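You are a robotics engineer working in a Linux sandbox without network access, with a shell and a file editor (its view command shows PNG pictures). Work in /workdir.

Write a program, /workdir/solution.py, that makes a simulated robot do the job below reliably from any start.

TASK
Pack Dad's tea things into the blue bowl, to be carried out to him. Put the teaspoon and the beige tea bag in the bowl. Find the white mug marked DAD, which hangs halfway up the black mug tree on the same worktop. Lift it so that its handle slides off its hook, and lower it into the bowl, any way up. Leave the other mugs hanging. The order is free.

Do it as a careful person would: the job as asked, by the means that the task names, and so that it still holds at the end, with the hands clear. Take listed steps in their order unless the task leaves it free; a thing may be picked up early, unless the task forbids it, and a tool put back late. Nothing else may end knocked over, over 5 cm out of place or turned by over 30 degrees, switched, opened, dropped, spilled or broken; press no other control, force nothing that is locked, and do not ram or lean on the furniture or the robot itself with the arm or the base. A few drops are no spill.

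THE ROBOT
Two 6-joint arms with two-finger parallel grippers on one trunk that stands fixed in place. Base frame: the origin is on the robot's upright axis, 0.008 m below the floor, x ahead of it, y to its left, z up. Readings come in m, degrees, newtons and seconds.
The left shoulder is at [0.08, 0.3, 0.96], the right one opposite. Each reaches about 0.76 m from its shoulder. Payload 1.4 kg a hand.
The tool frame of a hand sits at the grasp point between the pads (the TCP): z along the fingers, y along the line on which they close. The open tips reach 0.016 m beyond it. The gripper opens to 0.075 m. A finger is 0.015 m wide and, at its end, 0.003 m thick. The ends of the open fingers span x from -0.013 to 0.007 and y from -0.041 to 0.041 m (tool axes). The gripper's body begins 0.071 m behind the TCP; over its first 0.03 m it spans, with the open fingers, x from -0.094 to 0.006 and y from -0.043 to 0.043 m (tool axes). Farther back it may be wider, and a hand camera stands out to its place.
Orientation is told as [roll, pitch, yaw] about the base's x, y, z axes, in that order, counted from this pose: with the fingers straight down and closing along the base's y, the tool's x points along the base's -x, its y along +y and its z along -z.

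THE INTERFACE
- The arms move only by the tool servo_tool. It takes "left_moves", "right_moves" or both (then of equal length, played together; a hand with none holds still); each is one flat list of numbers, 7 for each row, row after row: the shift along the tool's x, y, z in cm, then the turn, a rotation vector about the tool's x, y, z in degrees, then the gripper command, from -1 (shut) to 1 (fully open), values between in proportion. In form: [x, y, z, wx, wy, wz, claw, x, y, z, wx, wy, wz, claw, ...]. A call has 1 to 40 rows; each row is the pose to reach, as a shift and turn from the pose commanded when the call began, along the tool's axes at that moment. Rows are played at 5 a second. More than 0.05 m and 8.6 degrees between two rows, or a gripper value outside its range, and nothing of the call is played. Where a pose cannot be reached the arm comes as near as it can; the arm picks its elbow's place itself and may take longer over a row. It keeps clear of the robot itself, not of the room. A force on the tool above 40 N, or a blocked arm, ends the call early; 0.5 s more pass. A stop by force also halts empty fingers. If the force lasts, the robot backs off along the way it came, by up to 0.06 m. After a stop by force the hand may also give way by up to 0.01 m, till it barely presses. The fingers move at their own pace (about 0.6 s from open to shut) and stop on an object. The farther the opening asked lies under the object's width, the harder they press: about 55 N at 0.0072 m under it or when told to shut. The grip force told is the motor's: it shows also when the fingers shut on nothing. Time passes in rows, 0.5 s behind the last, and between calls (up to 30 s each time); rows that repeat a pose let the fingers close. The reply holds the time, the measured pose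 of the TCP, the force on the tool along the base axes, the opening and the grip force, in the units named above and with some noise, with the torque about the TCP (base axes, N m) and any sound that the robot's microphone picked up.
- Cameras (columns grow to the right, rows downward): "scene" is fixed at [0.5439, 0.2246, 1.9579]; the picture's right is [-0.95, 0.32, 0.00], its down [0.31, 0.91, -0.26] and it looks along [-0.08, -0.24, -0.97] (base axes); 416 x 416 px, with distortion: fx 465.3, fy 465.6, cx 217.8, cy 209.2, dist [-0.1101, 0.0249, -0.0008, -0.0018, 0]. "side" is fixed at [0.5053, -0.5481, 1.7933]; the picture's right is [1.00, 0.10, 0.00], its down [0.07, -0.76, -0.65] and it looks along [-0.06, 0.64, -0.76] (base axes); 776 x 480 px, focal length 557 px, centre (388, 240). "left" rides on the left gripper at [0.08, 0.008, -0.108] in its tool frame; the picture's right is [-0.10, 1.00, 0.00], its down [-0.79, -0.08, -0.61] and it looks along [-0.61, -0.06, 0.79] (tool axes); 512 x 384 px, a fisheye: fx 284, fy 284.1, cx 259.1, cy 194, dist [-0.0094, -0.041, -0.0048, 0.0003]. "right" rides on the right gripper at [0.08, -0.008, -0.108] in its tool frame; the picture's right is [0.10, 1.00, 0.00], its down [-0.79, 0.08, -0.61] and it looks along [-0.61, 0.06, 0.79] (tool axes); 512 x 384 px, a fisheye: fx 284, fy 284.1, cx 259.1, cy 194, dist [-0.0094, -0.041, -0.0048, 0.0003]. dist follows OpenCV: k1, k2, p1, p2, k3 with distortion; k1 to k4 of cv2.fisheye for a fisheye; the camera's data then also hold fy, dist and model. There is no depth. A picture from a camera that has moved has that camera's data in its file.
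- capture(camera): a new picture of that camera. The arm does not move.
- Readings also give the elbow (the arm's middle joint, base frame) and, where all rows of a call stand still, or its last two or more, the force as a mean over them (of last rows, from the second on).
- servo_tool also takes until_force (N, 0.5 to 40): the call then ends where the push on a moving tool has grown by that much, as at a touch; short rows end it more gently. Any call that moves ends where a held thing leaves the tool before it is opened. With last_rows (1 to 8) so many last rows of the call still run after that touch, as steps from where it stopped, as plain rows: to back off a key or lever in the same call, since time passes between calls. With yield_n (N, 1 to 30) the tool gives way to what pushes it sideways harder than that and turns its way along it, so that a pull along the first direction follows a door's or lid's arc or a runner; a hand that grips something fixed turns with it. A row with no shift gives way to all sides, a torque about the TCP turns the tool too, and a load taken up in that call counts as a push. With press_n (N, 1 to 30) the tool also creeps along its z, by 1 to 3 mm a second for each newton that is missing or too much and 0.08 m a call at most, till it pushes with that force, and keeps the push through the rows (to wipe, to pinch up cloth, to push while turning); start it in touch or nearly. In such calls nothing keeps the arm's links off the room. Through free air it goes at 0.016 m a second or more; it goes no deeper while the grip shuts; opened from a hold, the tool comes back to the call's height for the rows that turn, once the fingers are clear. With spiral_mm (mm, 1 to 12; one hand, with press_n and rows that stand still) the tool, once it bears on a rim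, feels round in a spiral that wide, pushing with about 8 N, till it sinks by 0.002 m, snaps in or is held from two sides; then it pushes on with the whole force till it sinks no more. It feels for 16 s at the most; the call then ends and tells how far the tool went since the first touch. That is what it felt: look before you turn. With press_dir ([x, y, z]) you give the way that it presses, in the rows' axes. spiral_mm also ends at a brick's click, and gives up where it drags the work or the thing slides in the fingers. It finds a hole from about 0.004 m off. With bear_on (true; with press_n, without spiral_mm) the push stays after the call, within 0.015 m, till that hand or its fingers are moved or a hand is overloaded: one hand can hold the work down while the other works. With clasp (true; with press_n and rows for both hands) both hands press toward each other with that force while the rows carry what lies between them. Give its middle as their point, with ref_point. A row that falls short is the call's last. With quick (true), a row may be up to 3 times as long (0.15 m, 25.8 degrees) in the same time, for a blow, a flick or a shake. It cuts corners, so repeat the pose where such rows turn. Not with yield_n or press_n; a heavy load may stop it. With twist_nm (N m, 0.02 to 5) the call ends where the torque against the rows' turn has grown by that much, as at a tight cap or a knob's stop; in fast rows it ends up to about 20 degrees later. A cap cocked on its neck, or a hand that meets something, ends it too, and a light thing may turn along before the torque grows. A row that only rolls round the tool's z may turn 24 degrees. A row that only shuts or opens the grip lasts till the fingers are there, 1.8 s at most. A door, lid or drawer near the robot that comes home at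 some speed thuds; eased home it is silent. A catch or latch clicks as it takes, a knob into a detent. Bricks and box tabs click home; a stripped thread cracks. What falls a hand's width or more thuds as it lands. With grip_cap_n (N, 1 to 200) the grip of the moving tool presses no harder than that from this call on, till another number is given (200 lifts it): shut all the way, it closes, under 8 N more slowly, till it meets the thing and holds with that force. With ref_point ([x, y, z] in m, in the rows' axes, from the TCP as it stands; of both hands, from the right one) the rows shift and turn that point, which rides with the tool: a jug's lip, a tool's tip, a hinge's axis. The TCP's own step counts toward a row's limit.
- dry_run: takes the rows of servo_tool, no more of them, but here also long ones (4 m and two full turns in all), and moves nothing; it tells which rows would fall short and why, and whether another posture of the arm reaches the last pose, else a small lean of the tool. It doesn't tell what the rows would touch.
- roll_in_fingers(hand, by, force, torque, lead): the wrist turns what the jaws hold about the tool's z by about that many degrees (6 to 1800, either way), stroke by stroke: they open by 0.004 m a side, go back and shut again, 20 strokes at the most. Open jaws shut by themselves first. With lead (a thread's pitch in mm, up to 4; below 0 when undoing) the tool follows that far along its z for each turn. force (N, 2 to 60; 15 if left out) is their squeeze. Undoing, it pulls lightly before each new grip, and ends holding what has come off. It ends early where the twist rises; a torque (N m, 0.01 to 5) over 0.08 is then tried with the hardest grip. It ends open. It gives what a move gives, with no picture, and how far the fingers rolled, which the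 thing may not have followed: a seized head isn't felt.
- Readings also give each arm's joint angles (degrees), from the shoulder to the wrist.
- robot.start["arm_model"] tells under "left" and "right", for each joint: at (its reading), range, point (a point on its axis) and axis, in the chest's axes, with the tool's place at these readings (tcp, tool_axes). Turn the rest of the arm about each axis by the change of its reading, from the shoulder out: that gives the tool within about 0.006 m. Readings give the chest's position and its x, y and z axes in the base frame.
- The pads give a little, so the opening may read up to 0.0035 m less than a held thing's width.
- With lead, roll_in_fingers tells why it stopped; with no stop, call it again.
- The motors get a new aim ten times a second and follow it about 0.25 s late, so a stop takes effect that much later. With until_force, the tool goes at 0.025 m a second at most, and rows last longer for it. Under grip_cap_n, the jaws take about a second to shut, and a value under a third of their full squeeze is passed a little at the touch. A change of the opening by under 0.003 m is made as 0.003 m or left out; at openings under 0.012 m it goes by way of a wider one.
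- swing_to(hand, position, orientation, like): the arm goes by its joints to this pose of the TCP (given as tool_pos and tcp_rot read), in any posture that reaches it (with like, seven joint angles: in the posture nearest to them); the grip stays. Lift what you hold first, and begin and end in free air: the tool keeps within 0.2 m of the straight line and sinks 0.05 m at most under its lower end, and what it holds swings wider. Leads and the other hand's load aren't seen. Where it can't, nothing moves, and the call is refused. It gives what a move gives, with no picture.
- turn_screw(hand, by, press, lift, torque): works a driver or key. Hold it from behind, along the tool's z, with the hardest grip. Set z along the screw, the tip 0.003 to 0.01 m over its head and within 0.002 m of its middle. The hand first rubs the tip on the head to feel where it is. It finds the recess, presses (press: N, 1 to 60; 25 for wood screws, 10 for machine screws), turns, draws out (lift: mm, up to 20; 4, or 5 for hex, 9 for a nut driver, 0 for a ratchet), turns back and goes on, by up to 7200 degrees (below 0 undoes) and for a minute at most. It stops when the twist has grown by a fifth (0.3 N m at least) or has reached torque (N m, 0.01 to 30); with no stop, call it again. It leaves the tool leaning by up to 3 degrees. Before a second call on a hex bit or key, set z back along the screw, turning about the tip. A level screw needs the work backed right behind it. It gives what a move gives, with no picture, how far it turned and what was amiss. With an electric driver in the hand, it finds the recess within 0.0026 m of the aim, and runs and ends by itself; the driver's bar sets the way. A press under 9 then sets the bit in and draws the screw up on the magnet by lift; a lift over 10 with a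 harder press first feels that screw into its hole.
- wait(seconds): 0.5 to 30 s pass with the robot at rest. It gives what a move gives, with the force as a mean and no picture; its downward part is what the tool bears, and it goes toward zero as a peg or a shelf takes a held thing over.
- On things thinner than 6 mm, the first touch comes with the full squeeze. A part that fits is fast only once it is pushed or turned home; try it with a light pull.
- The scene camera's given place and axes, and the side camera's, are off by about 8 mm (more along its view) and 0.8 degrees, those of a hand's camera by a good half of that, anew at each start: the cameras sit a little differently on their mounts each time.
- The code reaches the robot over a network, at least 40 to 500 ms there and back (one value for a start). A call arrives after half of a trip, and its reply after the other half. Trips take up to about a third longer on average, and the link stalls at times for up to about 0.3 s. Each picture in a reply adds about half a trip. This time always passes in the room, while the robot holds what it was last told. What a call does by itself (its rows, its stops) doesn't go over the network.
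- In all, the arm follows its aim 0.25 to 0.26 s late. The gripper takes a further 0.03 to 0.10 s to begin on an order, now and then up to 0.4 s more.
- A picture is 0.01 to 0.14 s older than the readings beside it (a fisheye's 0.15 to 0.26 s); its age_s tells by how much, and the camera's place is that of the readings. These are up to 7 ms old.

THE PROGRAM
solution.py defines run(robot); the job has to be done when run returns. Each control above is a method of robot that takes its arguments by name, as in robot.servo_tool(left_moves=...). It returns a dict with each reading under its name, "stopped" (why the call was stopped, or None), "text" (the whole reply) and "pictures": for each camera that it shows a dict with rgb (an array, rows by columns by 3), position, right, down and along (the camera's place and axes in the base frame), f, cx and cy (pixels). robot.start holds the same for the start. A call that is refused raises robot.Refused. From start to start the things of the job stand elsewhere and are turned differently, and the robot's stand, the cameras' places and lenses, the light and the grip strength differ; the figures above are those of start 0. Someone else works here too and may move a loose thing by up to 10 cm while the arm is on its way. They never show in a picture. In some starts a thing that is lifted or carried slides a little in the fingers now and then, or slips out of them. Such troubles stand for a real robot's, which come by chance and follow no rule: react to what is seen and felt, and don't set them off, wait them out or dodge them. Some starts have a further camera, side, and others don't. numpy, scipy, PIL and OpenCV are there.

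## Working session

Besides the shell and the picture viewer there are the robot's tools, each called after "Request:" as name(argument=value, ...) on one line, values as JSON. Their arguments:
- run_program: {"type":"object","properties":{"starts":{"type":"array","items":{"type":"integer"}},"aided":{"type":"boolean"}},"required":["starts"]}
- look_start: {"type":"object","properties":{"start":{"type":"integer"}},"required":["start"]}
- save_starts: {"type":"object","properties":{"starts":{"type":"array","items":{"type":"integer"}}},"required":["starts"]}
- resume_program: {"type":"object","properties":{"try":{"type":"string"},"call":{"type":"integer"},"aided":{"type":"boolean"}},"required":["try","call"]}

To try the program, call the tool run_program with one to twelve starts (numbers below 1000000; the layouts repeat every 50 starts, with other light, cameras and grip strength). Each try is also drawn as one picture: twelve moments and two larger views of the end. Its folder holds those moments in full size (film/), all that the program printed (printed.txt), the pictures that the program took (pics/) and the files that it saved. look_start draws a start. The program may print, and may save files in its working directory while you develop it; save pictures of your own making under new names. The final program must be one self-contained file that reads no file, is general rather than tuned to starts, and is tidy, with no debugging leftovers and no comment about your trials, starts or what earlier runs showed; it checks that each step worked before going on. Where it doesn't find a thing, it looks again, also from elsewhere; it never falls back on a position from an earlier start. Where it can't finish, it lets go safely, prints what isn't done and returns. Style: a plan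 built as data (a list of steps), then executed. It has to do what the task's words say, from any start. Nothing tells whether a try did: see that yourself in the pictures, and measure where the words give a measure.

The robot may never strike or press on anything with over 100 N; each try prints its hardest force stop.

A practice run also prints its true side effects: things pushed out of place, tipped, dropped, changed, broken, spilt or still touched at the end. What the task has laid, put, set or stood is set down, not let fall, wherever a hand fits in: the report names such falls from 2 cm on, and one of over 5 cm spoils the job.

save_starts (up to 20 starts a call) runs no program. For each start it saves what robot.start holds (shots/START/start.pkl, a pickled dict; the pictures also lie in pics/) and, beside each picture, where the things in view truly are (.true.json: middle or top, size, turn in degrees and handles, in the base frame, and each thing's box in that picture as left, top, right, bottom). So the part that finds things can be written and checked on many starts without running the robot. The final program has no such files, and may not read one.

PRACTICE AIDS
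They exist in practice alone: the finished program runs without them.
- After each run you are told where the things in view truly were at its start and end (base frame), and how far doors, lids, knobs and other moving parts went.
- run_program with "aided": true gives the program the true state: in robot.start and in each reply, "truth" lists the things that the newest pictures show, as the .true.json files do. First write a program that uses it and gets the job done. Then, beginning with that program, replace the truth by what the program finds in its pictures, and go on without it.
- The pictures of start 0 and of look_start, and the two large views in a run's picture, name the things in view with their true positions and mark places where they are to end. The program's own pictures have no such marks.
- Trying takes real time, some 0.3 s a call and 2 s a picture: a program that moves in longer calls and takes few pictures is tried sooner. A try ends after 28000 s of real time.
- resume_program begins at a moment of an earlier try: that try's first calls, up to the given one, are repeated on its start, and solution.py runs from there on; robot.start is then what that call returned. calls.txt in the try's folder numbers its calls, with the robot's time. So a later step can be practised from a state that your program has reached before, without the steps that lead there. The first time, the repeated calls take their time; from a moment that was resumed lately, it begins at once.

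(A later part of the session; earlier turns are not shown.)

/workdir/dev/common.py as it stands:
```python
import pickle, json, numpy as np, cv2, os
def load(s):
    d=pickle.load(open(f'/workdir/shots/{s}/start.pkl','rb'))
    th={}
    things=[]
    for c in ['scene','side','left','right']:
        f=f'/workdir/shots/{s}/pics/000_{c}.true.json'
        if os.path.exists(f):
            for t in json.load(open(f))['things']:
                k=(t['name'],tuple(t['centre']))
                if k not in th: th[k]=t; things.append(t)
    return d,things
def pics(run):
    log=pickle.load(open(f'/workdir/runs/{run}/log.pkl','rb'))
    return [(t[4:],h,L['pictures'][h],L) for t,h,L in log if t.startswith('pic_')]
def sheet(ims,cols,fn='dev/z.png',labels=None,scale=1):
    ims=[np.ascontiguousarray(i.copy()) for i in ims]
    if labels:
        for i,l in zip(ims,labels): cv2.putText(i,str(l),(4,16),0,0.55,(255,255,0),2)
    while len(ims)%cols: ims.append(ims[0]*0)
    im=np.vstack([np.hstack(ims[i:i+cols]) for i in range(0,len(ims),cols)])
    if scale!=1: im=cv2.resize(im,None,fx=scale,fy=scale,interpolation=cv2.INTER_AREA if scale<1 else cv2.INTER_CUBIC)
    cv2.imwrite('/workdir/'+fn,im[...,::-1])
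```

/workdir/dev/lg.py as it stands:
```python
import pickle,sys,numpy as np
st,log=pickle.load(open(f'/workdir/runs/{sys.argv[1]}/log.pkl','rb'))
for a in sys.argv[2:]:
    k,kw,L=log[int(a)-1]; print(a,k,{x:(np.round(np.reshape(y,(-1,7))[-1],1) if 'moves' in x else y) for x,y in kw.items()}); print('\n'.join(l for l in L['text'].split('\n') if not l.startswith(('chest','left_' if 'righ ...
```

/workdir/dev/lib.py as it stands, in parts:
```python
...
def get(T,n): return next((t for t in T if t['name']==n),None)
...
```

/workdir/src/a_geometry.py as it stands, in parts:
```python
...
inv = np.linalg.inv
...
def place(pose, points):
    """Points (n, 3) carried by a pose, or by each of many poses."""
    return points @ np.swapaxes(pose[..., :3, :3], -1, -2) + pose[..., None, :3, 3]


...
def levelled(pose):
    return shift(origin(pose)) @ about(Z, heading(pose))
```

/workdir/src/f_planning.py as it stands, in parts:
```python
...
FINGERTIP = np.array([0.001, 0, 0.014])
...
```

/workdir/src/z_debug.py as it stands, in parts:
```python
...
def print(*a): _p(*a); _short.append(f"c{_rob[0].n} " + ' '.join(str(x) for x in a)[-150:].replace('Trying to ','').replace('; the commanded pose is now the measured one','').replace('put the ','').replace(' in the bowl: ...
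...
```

```bash
cd /workdir && cat dev/ov.py; grep -n -A22 "^> take tea bag" runs/019_start17/detail.txt | cut -c1-190 | head -32; echo; sed -n '/> locate teaspoon/,/> carry teaspoon/p' runs/019_start29/detail.txt | cut -c1-170 | head -26; echo;  sed -n '/> locate tea bag/,/c30 /p' runs/019_start23/detail.txt | cut -c1-170 | head -26
```

```text
import sys,cv2,numpy as np
# ov.py RUN pic numbers -> dev/z.jpg
ims=[];run=None
for a in sys.argv[1:]:
    if 'start' in a: run=a; continue
    n=int(a); s=cv2.imread(f'/workdir/runs/{run}/ov{n//12}.jpg'); r,c=divmod(n%12,4); ims.append(s[r*384:r*384+384,c*512:c*512+512])
k=min(len(ims),3 if len(ims)!=4 else 2)
while len(ims)%k: ims.append(ims[0]*0)
cv2.imwrite('/workdir/dev/z.jpg',np.vstack([np.hstack(ims[i:i+k]) for i in range(0,len(ims),k)]))
29:> take tea bag
30-     c27 l n1 at [0.45  0.279 0.016] miss [0 0 0] 0.0 b [ 0.1 -0.1  0.1] F [1 0 5] w 0.0461 g 5
31-     c28 l n8 at [0.444 0.282 0.065] miss [0 0 2] 0.1 b [ 0.1 -0.1  0.1] F [-2  0 -3] w 0.0457 g 4
32-> carry tea bag
33-  pic9 c29 scene bowl+0.91/1.0 tree+0.83/0.7 room+0.93/0.8 spoon+1.00/1.0 |  bowl[-5,3,2]  bag[-7,4,2] poon[-5,5,2] dad [0. 0.]
34-     c30 l n8 at [0.482 0.264 0.096] miss [ 1 -1  0] 0.3 b [ 0.  -0.3  0.2] F [-4  1 -3] w 0.0457 g 4
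35-  pic10 c31 left bowl+0.89/0.7 room+0.97/0.7 spoon.0.33/0.4 |  bowl[-5,3,2]  bag[-7,4,4] poon[-5,5,2] dad [0. 0.]
36-     c32 l n7 at [0.482 0.262 0.094] miss [1 0 1] 0.2 b [ 0.  -0.3  0.2] F [1 0 1] w 0.0457 g 4
37-  pic11 c33 left bowl+0.90/0.8 room+1.00/0.5 spoon.0.43/0.5 |  bowl[-5,3,2]  bag[-7,3,4] poon[-5,5,2] dad [0. 0.]
38-> set_down tea bag
39-   STOP stopped in row 11 (left hand): the held thing left the tool; the commanded pose is now the measured one
40-Trying to put the tea bag in the bowl: stopped in row 11 (left hand): the held thing left the tool; the commanded pose is now the measured one
41-     c36 l n1 at [0.513 0.146 0.052] miss [0 0 0] 0.0 b [ 0.  -0.3  0.2] F [ 1 -1  0] w 0.0 g 12
42-     c37 l n1 at [0.512 0.146 0.052] miss [0 0 0] 0.0 b [ 0.  -0.3  0.2] F [-1  1  0] w 0.0749 g 0
43-     c38 l n9 at [0.5   0.146 0.112] miss [ 0  0 -1] 0.3 b [ 0.  -0.3  0.2] F [-5  3 -5] w 0.0749 g 0
44-> locate tea bag
45-     c39 l n18 at [0.263 0.247 0.199] miss [ 2 -2 -1] 0.3 b [ 0.1 -0.3  0.3] F [ 1 -2  3] w 0.0749 g 0
46-  pic12 c40 scene bowl+0.93/1.0 tree+0.83/0.7 room+1.00/0.9 spoon+1.00/1.0 |  bowl[-5,3,2]  bag[-6,4,-5] poon[-5,5,2] dad [0. 0.]
47-> reach tea bag
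48-Trying to put the tea bag in the bowl: found no safe grip on the tea bag
49-     c41 l n1 at [0.263 0.246 0.199] miss [0 0 0] 0.0 b [ 0.1 -0.3  0.3] F [ 0 -1  1] w 0.0749 g 0
50-> locate tea bag
51-  pic13 c42 scene bowl+0.91/1.0 tree+0.83/0.7 room+1.00/0.9 bag+1.00/1.0 spoon+1.00/1.0 |  bowl[-5,3,2]  bag[-6,4,-5] poon[-5,5,2] dad [0. 0.]

> locate teaspoon
  pic14 c42 scene bowl+0.89/1.0 tree+0.88/0.7 room+1.00/0.8 spoon+1.00/1.0 |  bowl[0,-3,1]  bag[2,-2,18] poon[-1,-3,3] dad [0.6 0. ]
> reach teaspoon
     c43 l n23 at [ 0.522 -0.079  0.096] miss [-1  1  2] 0.2 b [-0.   0.2 -0.3] F [-5  3 -2] w 0.0268 g 0
  pic15 c44 left bowl+0.92/0.5 tree+0.66/0.4 room.1.00/0.2 spoon+0.99/1.0 |  bowl[1,-4,2]  bag[2,-3,19] poon[-1,-4,3] dad [0.6 0. ]
     c45 l n4 at [ 0.555 -0.108  0.058] miss [-3  4 -1] 0.7 b [-0.   0.2 -0.3] F [ 6 -5  2] w 0.0268 g 0
  pic16 c46 left bowl+0.77/0.4 room.1.00/0.2 spoon+0.96/0.9 |  bowl[1,-4,1]  bag[2,-3,19] poon[-1,-5,3] dad [0.6 0. ]
     c47 l n8 at [ 0.569 -0.115  0.026] miss [0 1 2] 0.3 b [-0.   0.2 -0.3] F [-5  4  0] w 0.0268 g 0
  pic17 c48 left bowl.0.45/0.4 room.1.00/0.2 spoon+0.89/0.9 |  bowl[1,-4,2]  bag[2,-3,19] poon[-1,-5,3] dad [0.6 0. ]
     c49 l n2 at [ 0.569 -0.115  0.019] miss [1 0 4] 0.4 b [-0.7  1.4 -1. ] F [ 5 -4  1] w 0.0268 g 0
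     c50 l n2 at [ 0.569 -0.114  0.016] miss [ 1 -1  4] 0.5 b [-0.7  1.4 -1. ] F [ 1 -1  0] w 0.0268 g 0
     c51 l n2 at [ 0.569 -0.115  0.016] miss [0 0 1] 0.2 b [-0.7  1.4 -1. ] F [ 6 -5  1] w 0.0268 g 0
     c52 l n2 at [ 0.569 -0.115  0.016] miss [ 0  0 -1] 0.3 b [-0.7  1.4 -1. ] F [ 6 -6  1] w 0.0268 g 0
     c53 l n2 at [ 0.57  -0.115  0.015] miss [ 0  0 -4] 0.8 b [-0.7  1.4 -1. ] F [ 6 -5  2] w 0.0268 g 0
     c54 l n2 at [ 0.57  -0.115  0.015] miss [ 0  0 -7] 1.1 b [-0.7  1.4 -1. ] F [ 7 -6  4] w 0.0268 g 1
     c55 l n2 at [ 0.57  -0.115  0.015] miss [  0   0 -10] 1.1 b [-0.7  1.4 -1. ] F [ 6 -5  3] w 0.0268 g 0
> take teaspoon
     c57 l n1 at [ 0.573 -0.117  0.018] miss [0 0 0] 0.0 b [-0.7  1.4 -1. ] F [ 4 -4  2] w 0.0 g 32
Trying to put the teaspoon in the bowl: the teaspoon is not in the fingers
     c58 l n1 at [ 0.572 -0.118  0.018] miss [0 0 0] 0.0 b [-0.7  1.4 -1. ] F [-1  0  0] w 0.026 g 0
     c59 l n9 at [ 0.549 -0.103  0.067] miss [ 0 -2  5] 0.4 b [-0.7  1.4 -1. ] F [ 0  1 -1] w 0.026 g 0
> locate teaspoon
     c60 l n24 at [0.262 0.244 0.205] miss [ 3  1 -1] 0.8 b [-0.4  0.4 -0.3] F [ 2 -1  2] w 0.026 g 0
  pic18 c61 scene bowl+0.91/1.0 tree+0.88/0.7 room+1.00/0.8 spoon+1.00/1.0 |  bowl[1,-4,2]  bag[2,-3,19] poon[-1,-5,3] dad [0.6 0. ]
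> reach teaspoon
     c62 l n21 at [ 0.507 -0.053  0.102] miss [ 1  0 -4] 0.6 b [-0.4  0.4 -0.3] F [-4  4 -3] w 0.026 g 0

> locate tea bag
  pic5 c13 scene bowl+0.83/1.0 tree+0.88/0.8 room+0.94/0.9 bag+1.00/1.0 spoon+1.00/0.9 |  bowl[2,12,0]  bag[-1,11,2] poon[3,14,2] dad [0.69 0.  ]
> reach tea bag
     c14 l n17 at [0.471 0.113 0.106] miss [1 0 0] 0.5 b [0. 0. 0.] F [-4  4 -4] w 0.075 g 0
  pic6 c15 left bowl+0.90/0.8 tree.0.52/0.2 room+0.99/0.7 bag+1.00/1.0 |  bowl[1,14,1]  bag[-3,13,2] poon[2,15,2] dad [0.69 0.  ]
     c16 l n5 at [0.505 0.092 0.067] miss [ 0  0 -1] 0.2 b [0. 0. 0.] F [-9  6 -4] w 0.075 g 0
  pic7 c17 left bowl+0.91/0.5 room+0.94/0.5 bag+1.00/1.0 |  bowl[1,14,0]  bag[-3,13,2] poon[2,16,2] dad [0.69 0.  ]
     c18 l n9 at [0.514 0.096 0.028] miss [1 0 1] 0.3 b [0. 0. 0.] F [-4  3 -2] w 0.075 g 0
  pic8 c19 left bowl.0.89/0.4 room+0.92/0.6 bag+0.89/1.0 |  bowl[0,15,1]  bag[-4,14,3] poon[2,16,3] dad [0.69 0.  ]
     c20 l n2 at [0.514 0.096 0.024] miss [0 1 3] 0.4 b [ 0.  -0.2  0.1] F [ 2 -1  1] w 0.075 g 0
     c21 l n2 at [0.514 0.096 0.022] miss [0 0 2] 0.5 b [ 0.  -0.2  0.1] F [ 5 -3  2] w 0.075 g 0
     c22 l n2 at [0.514 0.096 0.018] miss [1 0 3] 0.4 b [ 0.  -0.2  0.1] F [ 5 -2  3] w 0.075 g 0
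     c23 l n2 at [0.514 0.096 0.018] miss [0 1 0] 0.1 b [ 0.  -0.2  0.1] F [ 5 -4  2] w 0.0749 g 0
     c24 l n2 at [0.514 0.096 0.017] miss [ 0  1 -2] 0.1 b [ 0.  -0.2  0.1] F [ 6 -4  3] w 0.0749 g 0
     c25 l n2 at [0.514 0.096 0.017] miss [ 0  1 -5] 0.3 b [ 0.  -0.2  0.1] F [ 6 -4  4] w 0.0749 g 0
> take tea bag
     c27 l n1 at [0.514 0.096 0.017] miss [0 0 0] 0.0 b [ 0.  -0.2  0.1] F [ 1 -1  2] w 0.0727 g 4
Trying to put the tea bag in the bowl: the tea bag is not in the fingers
     c33 l n1 at [0.514 0.096 0.017] miss [0 0 0] 0.0 b [ 0.  -0.2  0.1] F [0 0 1] w 0.0727 g 4
     c34 l n9 at [0.501 0.093 0.076] miss [ 0  0 -1] 0.4 b [ 0.  -0.2  0.1] F [-6  4 -4] w 0.075 g 0
> locate tea bag
     c35 l n21 at [0.264 0.245 0.21 ] miss [ 1  0 -1] 0.2 b [ 0.3 -0.5  0.4] F [0 0 2] w 0.075 g 0
  pic9 c36 scene bowl+0.90/1.0 tree+0.88/0.8 room+0.94/0.9 bag+1.00/1.0 spoon+1.00/0.9 |  bowl[0,15,1]  bag[-4,14,3] poon[2,17,3] dad [0.69 0.  ]
> reach tea bag
     c37 r n20 at [0.456 0.069 0.097] miss [ 1  1 -1] 0.3 b [0. 0. 0.] F [-4 -4 -2] w 0.075 g 0
  pic10 c38 right bowl.0.44/1.0 tree.0.52/0.4 room+0.91/0.4 bag+0.95/1.0 spoon.0.27/0.4 |  bowl[-47,62,1]  bag[-2,16,3] poon[4,19,2] dad [0.69 0.  ]
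```

```bash
cd /workdir && sed -n '/> confirm tea bag/,/c108 /p' runs/019_start23/detail.txt | cut -c1-170 | head -70
```

```text
> confirm tea bag
     c64 r n19 at [ 0.264 -0.244  0.21 ] miss [ 1 -1  0] 1.0 b [-0.3  0.6 -0.5] F [0 1 2] w 0.0626 g 0
  pic16 c65 scene bowl+0.81/1.0 tree+0.88/0.8 room+0.94/0.9 |  bowl[4,19,0]  bag[5,20,16] poon[5,20,1] dad [0.69 0.  ]
  pic17 c66 scene bowl+0.84/1.0 tree+0.88/0.8 room+0.93/0.9 |  bowl[3,19,0]  bag[5,20,16] poon[5,20,1] dad [0.69 0.  ]
> locate teaspoon
  pic18 c67 scene bowl+0.86/1.0 tree+0.89/0.8 room+0.93/0.9 |  bowl[3,19,0]  bag[5,20,16] poon[5,20,1] dad [0.69 0.  ]
  pic19 c68 side bowl+0.81/1.0 tree+0.77/1.0 room+1.00/1.0 |  bowl[3,18,0]  bag[5,19,16] poon[5,19,1] dad [0.69 0.3 ]
  pic20 c69 left bowl+0.90/1.0 tree+0.80/1.0 room+1.00/1.0 spoon+0.62/0.4 |  bowl[3,19,-1]  bag[4,20,16] poon[4,20,1] dad [0.69 0.3 ]
> reach teaspoon
     c70 r n14 at [ 0.496 -0.169  0.095] miss [1 0 5] 0.6 b [-0.3  0.6 -0.5] F [-5  0 -1] w 0.0256 g 0
  pic21 c71 right bowl+0.83/0.9 tree+0.63/0.3 room+0.95/0.4 spoon+0.97/0.9 |  bowl[3,19,-1]  bag[4,20,15] poon[5,20,0] dad [0.69 0.3 ]
     c72 r n5 at [ 0.535 -0.154  0.053] miss [ 2 -1  3] 0.5 b [-0.3  0.6 -0.5] F [-7 -2 -1] w 0.0256 g 0
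  pic22 c73 right bowl.0.48/0.7 room+0.83/0.4 spoon+0.99/0.9 |  bowl[3,19,-1]  bag[4,20,16] poon[5,20,1] dad [0.69 0.3 ]
     c74 r n7 at [ 0.551 -0.144  0.026] miss [2 0 2] 0.1 b [-0.3  0.6 -0.5] F [-4 -1  0] w 0.0256 g 0
  pic23 c75 right bowl.0.19/0.4 room+0.81/0.4 spoon+0.90/0.9 |  bowl[3,19,-1]  bag[5,20,16] poon[5,20,1] dad [0.69 0.3 ]
     c76 r n2 at [ 0.55  -0.145  0.019] miss [2 1 3] 0.7 b [-0.2  0.2 -0.1] F [0 0 2] w 0.0256 g 0
     c77 r n2 at [ 0.55  -0.144  0.016] miss [3 1 4] 0.8 b [-0.2  0.2 -0.1] F [ 0 -1  2] w 0.0256 g 0
     c78 r n2 at [ 0.55  -0.144  0.013] miss [2 1 3] 0.7 b [-0.2  0.2 -0.1] F [ 1 -1  3] w 0.0256 g 0
     c79 r n2 at [ 0.551 -0.144  0.013] miss [1 0 0] 0.4 b [-0.2  0.2 -0.1] F [2 0 5] w 0.0256 g 0
     c80 r n2 at [ 0.551 -0.144  0.013] miss [ 1  1 -2] 0.4 b [-0.2  0.2 -0.1] F [ 0 -1  6] w 0.0255 g 0
     c81 r n2 at [ 0.551 -0.144  0.013] miss [ 1  0 -5] 0.2 b [-0.2  0.2 -0.1] F [0 0 6] w 0.0256 g 0
     c82 r n2 at [ 0.552 -0.144  0.013] miss [ 1  0 -8] 0.4 b [-0.2  0.2 -0.1] F [-1 -1  6] w 0.0256 g 0
> take teaspoon
     c84 r n1 at [ 0.553 -0.143  0.013] miss [0 0 0] 0.0 b [-0.2  0.2 -0.1] F [-2 -1  5] w 0.0 g 5
Trying to put the teaspoon in the bowl: the teaspoon is not in the fingers
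     c85 r n1 at [ 0.556 -0.146  0.013] miss [0 0 0] 0.0 b [-0.2  0.2 -0.1] F [-1 -2  5] w 0.026 g 0
     c86 r n9 at [ 0.524 -0.168  0.06 ] miss [ 1 -1  0] 0.3 b [-0.2  0.2 -0.1] F [5 1 0] w 0.026 g 0
> locate teaspoon
     c87 r n16 at [ 0.264 -0.245  0.213] miss [ 1  0 -3] 0.9 b [-0.1 -0.1  0. ] F [ 1 -1 -2] w 0.026 g 0
  pic24 c88 scene bowl+0.95/1.0 tree+0.89/0.8 room+0.94/0.9 |  bowl[1,20,-1]  bag[3,20,16] poon[-9,1,1] dad [0.69 0.3 ]
  pic25 c89 side bowl+0.85/0.9 tree+0.77/1.0 room+1.00/1.0 |  bowl[1,19,-1]  bag[3,20,16] poon[-9,1,1] dad [0.69 0.31]
  pic26 c90 left bowl+0.89/1.0 tree+0.78/1.0 room+1.00/1.0 spoon.0.42/0.3 |  bowl[1,20,-1]  bag[3,20,16] poon[-9,1,1] dad [0.69 0.31]
  pic27 c91 right bowl+0.92/1.0 tree+0.76/0.7 room+1.00/0.9 spoonX0.14/0.9 |  bowl[2,20,-1]  bag[3,20,16] poon[-9,1,1] dad [0.69 0.31]
  pic28 c92 scene bowl+0.93/1.0 tree+0.86/0.8 room+0.93/0.9 |  bowl[2,20,-1]  bag[3,20,16] poon[-9,2,1] dad [0.69 0.31]
     c93 r n24 at [ 0.553 -0.177  0.109] miss [ 0  0 -1] 0.1 b [-0.1 -0.1  0. ] F [-3 -2 -1] w 0.0748 g 0
  pic29 c94 right bowl+0.82/0.7 tree+0.57/0.3 room+1.00/0.4 spoonX0.12/0.9 |  bowl[3,20,-1]  bag[4,21,16] poon[-8,2,1] dad [0.69 0.31]
     c95 r n21 at [ 0.511 -0.168  0.145] miss [ 0  0 -3] 0.5 b [-0.1 -0.1  0. ] F [3 0 1] w 0.0748 g 0
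  pic30 c96 right bowl+0.89/0.9 room+1.00/0.5 spoonX0.21/0.7 |  bowl[3,20,-1]  bag[4,21,16] poon[-8,2,1] dad [0.69 0.31]
     c97 l n20 at [0.555 0.044 0.096] miss [-4  2  0] 0.6 b [ 0.3 -0.5  0.4] F [ 7 -3  3] w 0.075 g 0
  pic31 c98 left bowl+0.81/0.9 tree+0.74/0.5 room+0.99/0.6 |  bowl[2,20,-1]  bag[4,21,16] poon[-8,2,1] dad [0.69 0.39]
     c99 r n20 at [ 0.571 -0.341  0.099] miss [ 2 -1  5] 0.8 b [-0.1 -0.1  0. ] F [-8  2 -4] w 0.0748 g 0
  pic32 c100 right bowl+0.84/0.4 room+1.00/0.3 spoon+0.78/0.5 |  bowl[2,20,-1]  bag[4,20,16] poon[-7,20,1] dad [0.69 0.39]
> reach teaspoon
Trying to put the teaspoon in the bowl: found no safe grip on the teaspoon
     c101 r n1 at [ 0.571 -0.34   0.099] miss [0 0 0] 0.0 b [-0.1 -0.1  0. ] F [-5  2 -2] w 0.0748 g 0
> locate teaspoon
     c102 l n21 at [0.264 0.245 0.213] miss [ 2  0 -2] 0.3 b [ 0.3 -0.5  0.4] F [1 2 2] w 0.075 g 0
     c103 r n25 at [ 0.263 -0.245  0.212] miss [ 2  0 -1] 0.4 b [-0.1 -0.1  0. ] F [0 1 2] w 0.0748 g 0
  pic33 c104 scene bowl+0.93/1.0 tree+0.89/0.8 room+0.94/0.9 |  bowl[2,20,-1]  bag[4,21,16] poon[-7,20,1] dad [0.69 0.39]
  pic34 c105 side bowl+0.85/0.9 tree+0.77/1.0 room+1.00/1.0 |  bowl[2,20,-1]  bag[4,20,16] poon[-7,19,1] dad [0.69 0.39]
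  pic35 c106 left bowl+0.93/1.0 tree+0.78/1.0 room+1.00/1.0 spoon.0.36/0.3 |  bowl[2,20,-1]  bag[4,21,15] poon[-7,20,1] dad [0.69 0.39]
  pic36 c107 right bowl+0.91/1.0 tree+0.69/0.7 room+1.00/0.9 spoon+0.72/0.7 |  bowl[3,20,-1]  bag[4,21,16] poon[-2,20,1] dad [0.69 0.39]
> reach teaspoon
Trying to put the teaspoon in the bowl: found no safe grip on the teaspoon
     c108 r n1 at [ 0.262 -0.245  0.211] miss [0 0 0] 0.0 b [-0.1 -0.1  0. ] F [2 0 3] w 0.0748 g 0
```

```bash
cd /workdir && python3 dev/ov.py 019_start23 8 21 23 32 019_start29 15 17; python3 dev/lg.py 019_start23 25 26 27 28 29 30 31 32 33 82 83 84 85 | cut -c1-260;  python3 dev/lg.py 019_start29 55 56 57 | cut -c1-260
```

```text
25 servo_tool {'left_moves': array([ 0.1,  0. ,  0.3,  0. , -0. , -0. ,  1. ])}
time_s: 64.4
left_tool_pos: [0.5186, 0.0759, 0.932]
left_tcp_rot: [-6.7, -25.7, 23.3]
left_wrist_force: [5.7, -3.6, 3.9]
left_wrist_torque: [-0.07, -0.11, -0.04]
left_width: 0.0749
left_gripper_force: 0.0
left_joint angles: [27.4, 41.6, 0.0, 59.7, 56.7, 105.1, 46.3]
left_elbow: [0.233, 0.2099, 1.1581]
left joints allow a turn about the tool's z of: [170.0, -70.0]
26 servo_tool {'left_moves': array([ 0.,  0., -0., -0.,  0.,  0., -1.]), 'grip_cap_n': 6}
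time_s: 71.2
left_tool_pos: [0.5184, 0.0764, 0.9319]
left_tcp_rot: [-6.7, -25.6, 23.3]
left_wrist_force: [1.5, -0.3, 2.1]
left_mean force: [0.8, -0.51, 1.96]
left_wrist_torque: [-0.18, -0.01, -0.04]
left_width: 0.0727
left_gripper_force: 4.5
left_joint angles: [27.4, 41.5, 0.0, 59.7, 56.7, 105.0, 46.2]
left_elbow: [0.233, 0.2099, 1.1581]
left joints allow a turn about the tool's z of: [170.0, -70.0]
27 servo_tool {'left_moves': array([ 0.,  0., -0., -0.,  0.,  0., -1.]), 'grip_cap_n': 6}
time_s: 72.7
left_tool_pos: [0.5184, 0.0764, 0.9319]
left_tcp_rot: [-6.7, -25.6, 23.3]
left_wrist_force: [0.8, -1.0, 1.7]
left_mean force: [0.74, -0.26, 1.96]
left_wrist_torque: [-0.2, -0.05, -0.03]
left_width: 0.0727
left_gripper_force: 4.2
left_joint angles: [27.4, 41.5, 0.0, 59.7, 56.7, 105.0, 46.2]
left_elbow: [0.233, 0.2099, 1.1581]
left joints allow a turn about the tool's z of: [170.0, -70.0]
28 servo_tool {'left_moves': array([ 0.,  0., -0., -0.,  0.,  0.,  1.]), 'grip_cap_n': 200}
time_s: 74.7
left_tool_pos: [0.5184, 0.0764, 0.9319]
left_tcp_rot: [-6.7, -25.6, 23.3]
left_wrist_force: [1.4, -0.3, 1.8]
left_mean force: [0.75, -0.68, 1.91]
left_wrist_torque: [-0.16, -0.05, -0.01]
left_width: 0.0727
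left_gripper_force: 4.5
left_joint angles: [27.4, 41.5, 0.0, 59.7, 56.7, 105.0, 46.2]
left_elbow: [0.233, 0.2099, 1.1581]
left joints allow a turn about the tool's z of: [170.0, -70.0]
29 servo_tool {'left_moves': array([ 0.,  0., -0., -0.,  0.,  0.,  1.]), 'grip_cap_n': 200}
time_s: 76.2
left_tool_pos: [0.5184, 0.0764, 0.9319]
left_tcp_rot: [-6.7, -25.6, 23.3]
left_wrist_force: [-0.3, -1.2, 1.4]
left_mean force: [0.73, -0.61, 1.64]
left_wrist_torque: [-0.17, -0.07, 0.01]
left_width: 0.0727
left_gripper_force: 4.1
left_joint angles: [27.4, 41.5, 0.0, 59.7, 56.7, 105.0, 46.2]
left_elbow: [0.233, 0.2099, 1.1581]
left joints allow a turn about the tool's z of: [170.0, -70.0]
30 servo_tool {'left_moves': array([ 0.,  0., -0., -0.,  0.,  0.,  1.]), 'grip_cap_n': 200}
time_s: 77.8
left_tool_pos: [0.5184, 0.0764, 0.9319]
left_tcp_rot: [-6.7, -25.6, 23.3]
left_wrist_force: [0.6, -0.2, 2.3]
left_mean force: [0.77, -0.53, 1.92]
left_wrist_torque: [-0.15, -0.13, -0.02]
left_width: 0.0727
left_gripper_force: 4.2
left_joint angles: [27.4, 41.5, 0.0, 59.7, 56.7, 105.0, 46.2]
left_elbow: [0.233, 0.2099, 1.1581]
left joints allow a turn about the tool's z of: [170.0, -70.0]
31 servo_tool {'left_moves': array([ 0.,  0., -0., -0.,  0.,  0.,  1.]), 'grip_cap_n': 200}
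time_s: 79.4
left_tool_pos: [0.5184, 0.0764, 0.9319]
left_tcp_rot: [-6.7, -25.6, 23.3]
left_wrist_force: [0.5, -0.8, 1.7]
left_mean force: [1.09, -0.58, 1.63]
left_wrist_torque: [-0.14, -0.14, -0.02]
left_width: 0.0727
left_gripper_force: 4.3
left_joint angles: [27.4, 41.5, 0.0, 59.7, 56.7, 105.0, 46.2]
left_elbow: [0.233, 0.2099, 1.1581]
left joints allow a turn about the tool's z of: [170.0, -70.0]
32 servo_tool {'left_moves': array([ 0.,  0., -0., -0.,  0.,  0.,  1.]), 'grip_cap_n': 200}
time_s: 80.9
left_tool_pos: [0.5184, 0.0764, 0.9319]
left_tcp_rot: [-6.7, -25.6, 23.3]
left_wrist_force: [0.0, -0.8, 0.7]
left_mean force: [0.84, -0.68, 1.72]
left_wrist_torque: [-0.17, -0.15, -0.01]
left_width: 0.0727
left_gripper_force: 4.1
left_joint angles: [27.4, 41.5, 0.0, 59.7, 56.7, 105.0, 46.2]
left_elbow: [0.233, 0.2099, 1.1581]
left joints allow a turn about the tool's z of: [170.0, -70.0]
33 servo_tool {'left_moves': array([ 0.,  0., -0., -0.,  0.,  0.,  1.]), 'grip_cap_n': 200}
time_s: 82.5
left_tool_pos: [0.5184, 0.0764, 0.9319]
left_tcp_rot: [-6.7, -25.6, 23.3]
left_wrist_force: [-0.1, 0.1, 1.3]
left_mean force: [0.76, -0.59, 1.7]
left_wrist_torque: [-0.18, -0.1, -0.01]
left_width: 0.0727
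left_gripper_force: 4.0
left_joint angles: [27.4, 41.5, 0.0, 59.7, 56.7, 105.0, 46.2]
left_elbow: [0.233, 0.2099, 1.1581]
left joints allow a turn about the tool's z of: [170.0, -70.0]
82 servo_tool {'right_moves': array([ 0.2,  0. ,  0.2,  0. , -0. ,  0. , -0.3])}
time_s: 183.2
right_tool_pos: [0.5499, -0.1616, 0.9161]
right_tcp_rot: [-1.5, -48.2, 37.8]
right_wrist_force: [-1.2, -1.0, 6.2]
right_wrist_torque: [0.02, 0.07, 0.02]
right_width: 0.0256
right_gripper_force: 0.2
right_joint angles: [11.5, 25.0, 0.0, 99.1, 10.3, 72.1, -18.1]
right_elbow: [0.1889, -0.2739, 1.1989]
right joints allow a turn about the tool's z of: [140.0, -100.0]
83 servo_tool {'right_moves': array([-0.,  0., -0., -0.,  0., -0., -1.]), 'grip_cap_n': 30}
time_s: 186.2
right_tool_pos: [0.5511, -0.1602, 0.9159]
right_tcp_rot: [-1.5, -48.7, 37.9]
right_wrist_force: [-2.6, -1.1, 4.2]
right_mean force: [-1.83, -1.28, 4.76]
right_wrist_torque: [-0.02, 0.1, 0.01]
right_width: 0.0
right_gripper_force: 5.3
right_joint angles: [11.5, 25.1, 0.0, 99.4, 9.5, 71.9, -18.0]
right_elbow: [0.1889, -0.2739, 1.1989]
right joints allow a turn about the tool's z of: [140.0, -100.0]
84 servo_tool {'right_moves': array([-0.,  0., -0., -0.,  0., -0., -1.]), 'grip_cap_n': 30}
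time_s: 187.8
right_tool_pos: [0.5511, -0.1602, 0.9159]
right_tcp_rot: [-1.5, -48.7, 37.9]
right_wrist_force: [-2.1, -0.9, 5.1]
right_mean force: [-2.11, -1.38, 4.26]
right_wrist_torque: [-0.03, 0.09, 0.03]
right_width: 0.0
right_gripper_force: 5.3
right_joint angles: [11.5, 25.1, 0.0, 99.4, 9.5, 71.9, -18.0]
right_elbow: [0.1889, -0.2739, 1.1989]
right joints allow a turn about the tool's z of: [140.0, -100.0]
85 servo_tool {'right_moves': array([-0. ,  0. , -0. , -0. ,  0. , -0. , -0.3]), 'grip_cap_n': 200}
time_s: 190.0
right_tool_pos: [0.5541, -0.1641, 0.916]
right_tcp_rot: [-2.7, -49.0, 38.1]
right_wrist_force: [-0.7, -1.6, 4.7]
right_mean force: [-0.49, -1.34, 5.51]
right_wrist_torque: [0.04, -0.04, 0.04]
right_width: 0.026
right_gripper_force: 0.1
right_joint angles: [11.3, 25.1, 0.0, 99.5, 8.7, 72.7, -18.0]
right_elbow: [0.19, -0.2739, 1.1989]
right joints allow a turn about the tool's z of: [140.0, -100.0]
55 servo_tool {'left_moves': array([ 0.2, -0. ,  0.2, -0. ,  0. , -0. , -0.3])}
time_s: 115.1
left_tool_pos: [0.5719, -0.1137, 0.9314]
left_tcp_rot: [1.1, -51.7, -29.1]
left_wrist_force: [6.5, -4.8, 3.3]
left_wrist_torque: [0.05, 0.03, 0.03]
left_width: 0.0268
left_gripper_force: 0.0
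left_joint angles: [41.1, 60.0, 0.0, 38.4, 30.6, 100.4, 7.5]
left_elbow: [0.2469, 0.1369, 1.0921]
left joints allow a turn about the tool's z of: [120.0, -110.0]
56 servo_tool {'left_moves': array([ 0.,  0., -0.,  0., -0., -0., -1.]), 'grip_cap_n': 30}
time_s: 117.5
left_tool_pos: [0.5746, -0.1151, 0.9343]
left_tcp_rot: [0.9, -52.7, -28.9]
left_wrist_force: [3.3, -3.4, 1.7]
left_mean force: [2.09, -2.2, 1.27]
left_wrist_torque: [0.09, 0.03, -0.01]
left_width: 0.0
left_gripper_force: 31.6
left_joint angles: [41.0, 59.8, 0.0, 38.7, 29.5, 100.5, 7.4]
left_elbow: [0.2467, 0.137, 1.093]
left joints allow a turn about the tool's z of: [120.0, -110.0]
57 servo_tool {'left_moves': array([ 0.,  0., -0.,  0., -0., -0., -1.]), 'grip_cap_n': 30}
time_s: 118.9
left_tool_pos: [0.5746, -0.1151, 0.9343]
left_tcp_rot: [0.9, -52.7, -28.9]
left_wrist_force: [3.9, -3.7, 1.9]
left_mean force: [3.53, -3.54, 1.89]
left_wrist_torque: [0.02, 0.1, 0.03]
left_width: 0.0
left_gripper_force: 31.6
left_joint angles: [41.0, 59.8, 0.0, 38.7, 29.5, 100.5, 7.4]
left_elbow: [0.2467, 0.137, 1.093]
left joints allow a turn about the tool's z of: [120.0, -110.0]
```

View /workdir/dev/z.jpg

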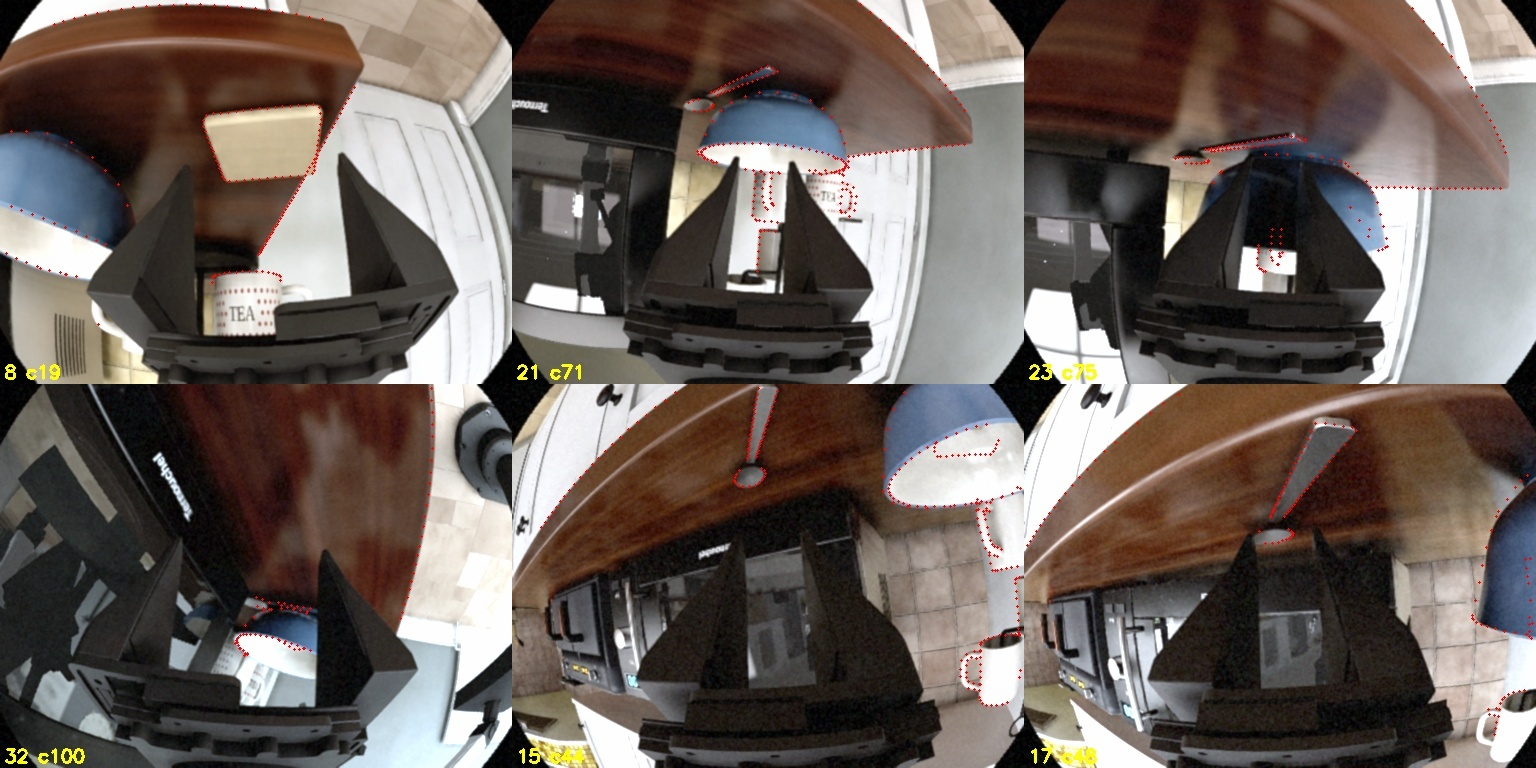

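```bash
cd /workdir/dev && cat > sg.py <<'EOF'
from lib import *
for d in sorted(sum([glob.glob(f'/workdir/runs/{a}*') for a in sys.argv[1:]],[])):
    try: st,log=pickle.load(open(d+'/log.pkl','rb')); S=pickle.load(open(d+'/states.pkl','rb'))
    except Exception: continue
    for i,(k,kw,L) in enumerate(log):
        if kw.get('grip_cap_n')==30 and 'grip_cap_n' not in log[i-1][1]:
            h='left' if 'left_moves' in kw else 'right'
            if kw[h+'_moves'][-1]>-1: continue
            s=S[max(c for c in S if c<=i)]
            if s['bearer'].get('teaspoon')!='worktop': continue
            T=s['poses'][h]; P=levelled(s['poses']['teaspoon']); R=inv(P)@T; tip=place(R,FINGERTIP[None])[0]
            j=i
            while 'grip_cap_n' in log[j+1][1] and log[j+1][1][h+'_moves'][-1]==-1: j+=1
            dz=(np.array(log[j][2][h+'_tool_pos'])-log[i-1][2][h+'_tool_pos'])*1000
            print(d[-11:].strip('/'),f"c{i+1} {h[0]} op{log[i-1][2][h+'_width']*1000:.0f} spot{tip[0]*1000:.0f} y{tip[1]*1000:.0f} tilt{np.degrees(np.arcsin(-T[2,0])):.0f} lean{np.degrees(np.arcsin(T[2,1])):.0f} skew{np.degrees(np.arcsin(R[0,1])):.0f} Fz{log[i-1][2][h+'_wrist_force'][2]:.0f} dz{dz[2]:.1f} w{log[j][2][h+'_width']*1000:.1f}", 'FAIL' if log[j][2][h+'_width']<.002 else '')
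EOF
python3 sg.py 013 014 015 016 017 019
```

```text
013_start0 c56 r op32 spot11 y0 tilt20 lean0 skew-0 Fz4 dz-0.2 w5.8 
013_start1 c62 r op32 spot13 y1 tilt10 lean12 skew0 Fz3 dz-1.1 w0.0 FAIL
013_start1 c81 r op32 spot14 y-0 tilt30 lean6 skew20 Fz5 dz2.6 w0.8 FAIL
013_start1 c99 r op32 spot9 y-1 tilt-35 lean6 skew-20 Fz4 dz0.4 w0.0 FAIL
013_start1 c118 l op33 spot10 y-2 tilt34 lean12 skew0 Fz4 dz-0.6 w0.3 FAIL
013_start1 c133 r op32 spot11 y0 tilt15 lean12 skew20 Fz2 dz-2.0 w0.2 FAIL
013_start1 c152 r op32 spot10 y-1 tilt-5 lean12 skew-20 Fz2 dz-1.7 w0.0 FAIL
013_start2 c65 r op31 spot8 y2 tilt5 lean12 skew-0 Fz9 dz-1.0 w0.0 FAIL
013_start2 c85 r op32 spot11 y-1 tilt20 lean6 skew20 Fz5 dz0.7 w0.0 FAIL
013_start2 c103 r op32 spot11 y0 tilt14 lean12 skew0 Fz6 dz-1.3 w0.0 FAIL
013_start2 c122 r op32 spot10 y-2 tilt30 lean6 skew20 Fz7 dz-1.3 w5.5 
013_start3 c57 r op32 spot-14 y-3 tilt30 lean-0 skew0 Fz7 dz0.0 w6.8 
015_start1 c59 r op26 spot6 y1 tilt30 lean-0 skew30 Fz6 dz2.2 w0.0 FAIL
015_start1 c77 r op26 spot-22 y1 tilt35 lean0 skew30 Fz7 dz-0.1 w7.4 
015_start10 c65 r op26 spot10 y-1 tilt35 lean0 skew14 Fz7 dz-0.5 w5.9 
015_start17 c55 l op46 spot45 y0 tilt39 lean8 skew15 Fz4 dz-1.3 w20.9 
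015_start17 c82 l op26 spot9 y-1 tilt30 lean0 skew-0 Fz4 dz0.3 w5.8 
015_start17 c84 l op0 spot9 y-1 tilt30 lean0 skew-0 Fz1 dz-0.1 w0.4 FAIL
015_start17 c103 l op46 spot44 y-1 tilt25 lean-0 skew0 Fz6 dz-0.2 w20.9 
015_start2 c57 r op47 spot41 y-0 tilt-25 lean0 skew-30 Fz6 dz0.2 w21.1 
015_start22 c64 l op46 spot47 y-0 tilt39 lean-0 skew30 Fz4 dz0.1 w20.7 
015_start38 c59 r op46 spot43 y-0 tilt50 lean-4 skew44 Fz2 dz1.6 w21.1 
015_start43 c127 r op46 spot44 y1 tilt46 lean-0 skew-0 Fz4 dz0.1 w20.9 
015_start7 c57 r op46 spot46 y-0 tilt25 lean0 skew15 Fz3 dz-0.1 w21.1 
016_start10 c61 r op26 spot12 y-0 tilt39 lean-0 skew30 Fz4 dz2.2 w5.3 
016_start10 c90 r op46 spot43 y2 tilt31 lean2 skew30 Fz4 dz0.2 w21.0 
016_start15 c60 r op26 spot6 y0 tilt41 lean0 skew15 Fz6 dz-0.2 w6.0 
016_start17 c95 r op46 spot41 y-0 tilt50 lean-8 skew30 Fz6 dz0.2 w20.9 
016_start2 c56 r op48 spot43 y0 tilt-25 lean-1 skew-30 Fz6 dz-0.2 w21.1 
016_start22 c183 r op26 spot-15 y-6 tilt50 lean3 skew45 Fz3 dz2.2 w0.0 FAIL
016_start22 c208 r op46 spot45 y-3 tilt50 lean2 skew45 Fz3 dz0.5 w20.7 
016_start43 c75 r op26 spot10 y4 tilt50 lean0 skew-0 Fz3 dz0.0 w6.0 
016_start5 c60 r op26 spot10 y-2 tilt20 lean-0 skew0 Fz5 dz0.1 w5.5 
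016_start9 c65 r op46 spot46 y-1 tilt25 lean-0 skew-0 Fz9 dz-0.3 w21.1 
017_start12 c100 r op26 spot9 y0 tilt20 lean-0 skew0 Fz5 dz0.2 w6.0 
017_start12 c128 l op25 spot-17 y-0 tilt26 lean14 skew-22 Fz1 dz-0.2 w7.7 
017_start12 c163 l op26 spot10 y-1 tilt25 lean18 skew7 Fz2 dz-0.7 w6.5 
017_start22 c95 r op26 spot-17 y-2 tilt50 lean2 skew45 Fz1 dz2.0 w0.0 FAIL
017_start22 c116 r op46 spot45 y-2 tilt45 lean4 skew30 Fz3 dz2.3 w20.7 
017_start22 c143 r op46 spot45 y-0 tilt45 lean0 skew30 Fz6 dz0.2 w20.7 
017_start6 c96 l op25 spot7 y-1 tilt50 lean-0 skew0 Fz4 dz1.2 w5.9 
017_start6 c127 l op26 spot-15 y-0 tilt24 lean-13 skew27 Fz2 dz-1.0 w7.7 
017_start8 c86 r op26 spot10 y1 tilt34 lean0 skew-0 Fz6 dz-0.2 w5.6 
017_start8 c120 l op27 spot-16 y2 tilt47 lean12 skew-26 Fz1 dz2.4 w2.1 
019_start17 c73 l op26 spot8 y-1 tilt50 lean2 skew46 Fz4 dz2.3 w0.0 FAIL
019_start17 c92 l op46 spot45 y3 tilt40 lean4 skew45 Fz5 dz-0.5 w20.9 
019_start17 c127 l op26 spot-19 y-1 tilt40 lean-0 skew15 Fz3 dz0.0 w7.6 
019_start23 c83 r op26 spot-50 y-1 tilt50 lean0 skew-45 Fz6 dz-0.2 w0.0 FAIL
019_start29 c56 l op27 spot7 y-1 tilt50 lean0 skew-15 Fz3 dz2.9 w0.0 FAIL
019_start29 c77 l op26 spot-21 y-2 tilt45 lean-0 skew-15 Fz4 dz0.1 w7.6 
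019_start30 c62 l op26 spot-20 y-0 tilt45 lean-0 skew-15 Fz2 dz0.0 w7.6 
019_start34 c65 l op26 spot-21 y-1 tilt50 lean0 skew-0 Fz4 dz-0.3 w7.2 
019_start43 c57 r op26 spot13 y6 tilt50 lean-0 skew0 Fz5 dz-0.5 w6.1 
```

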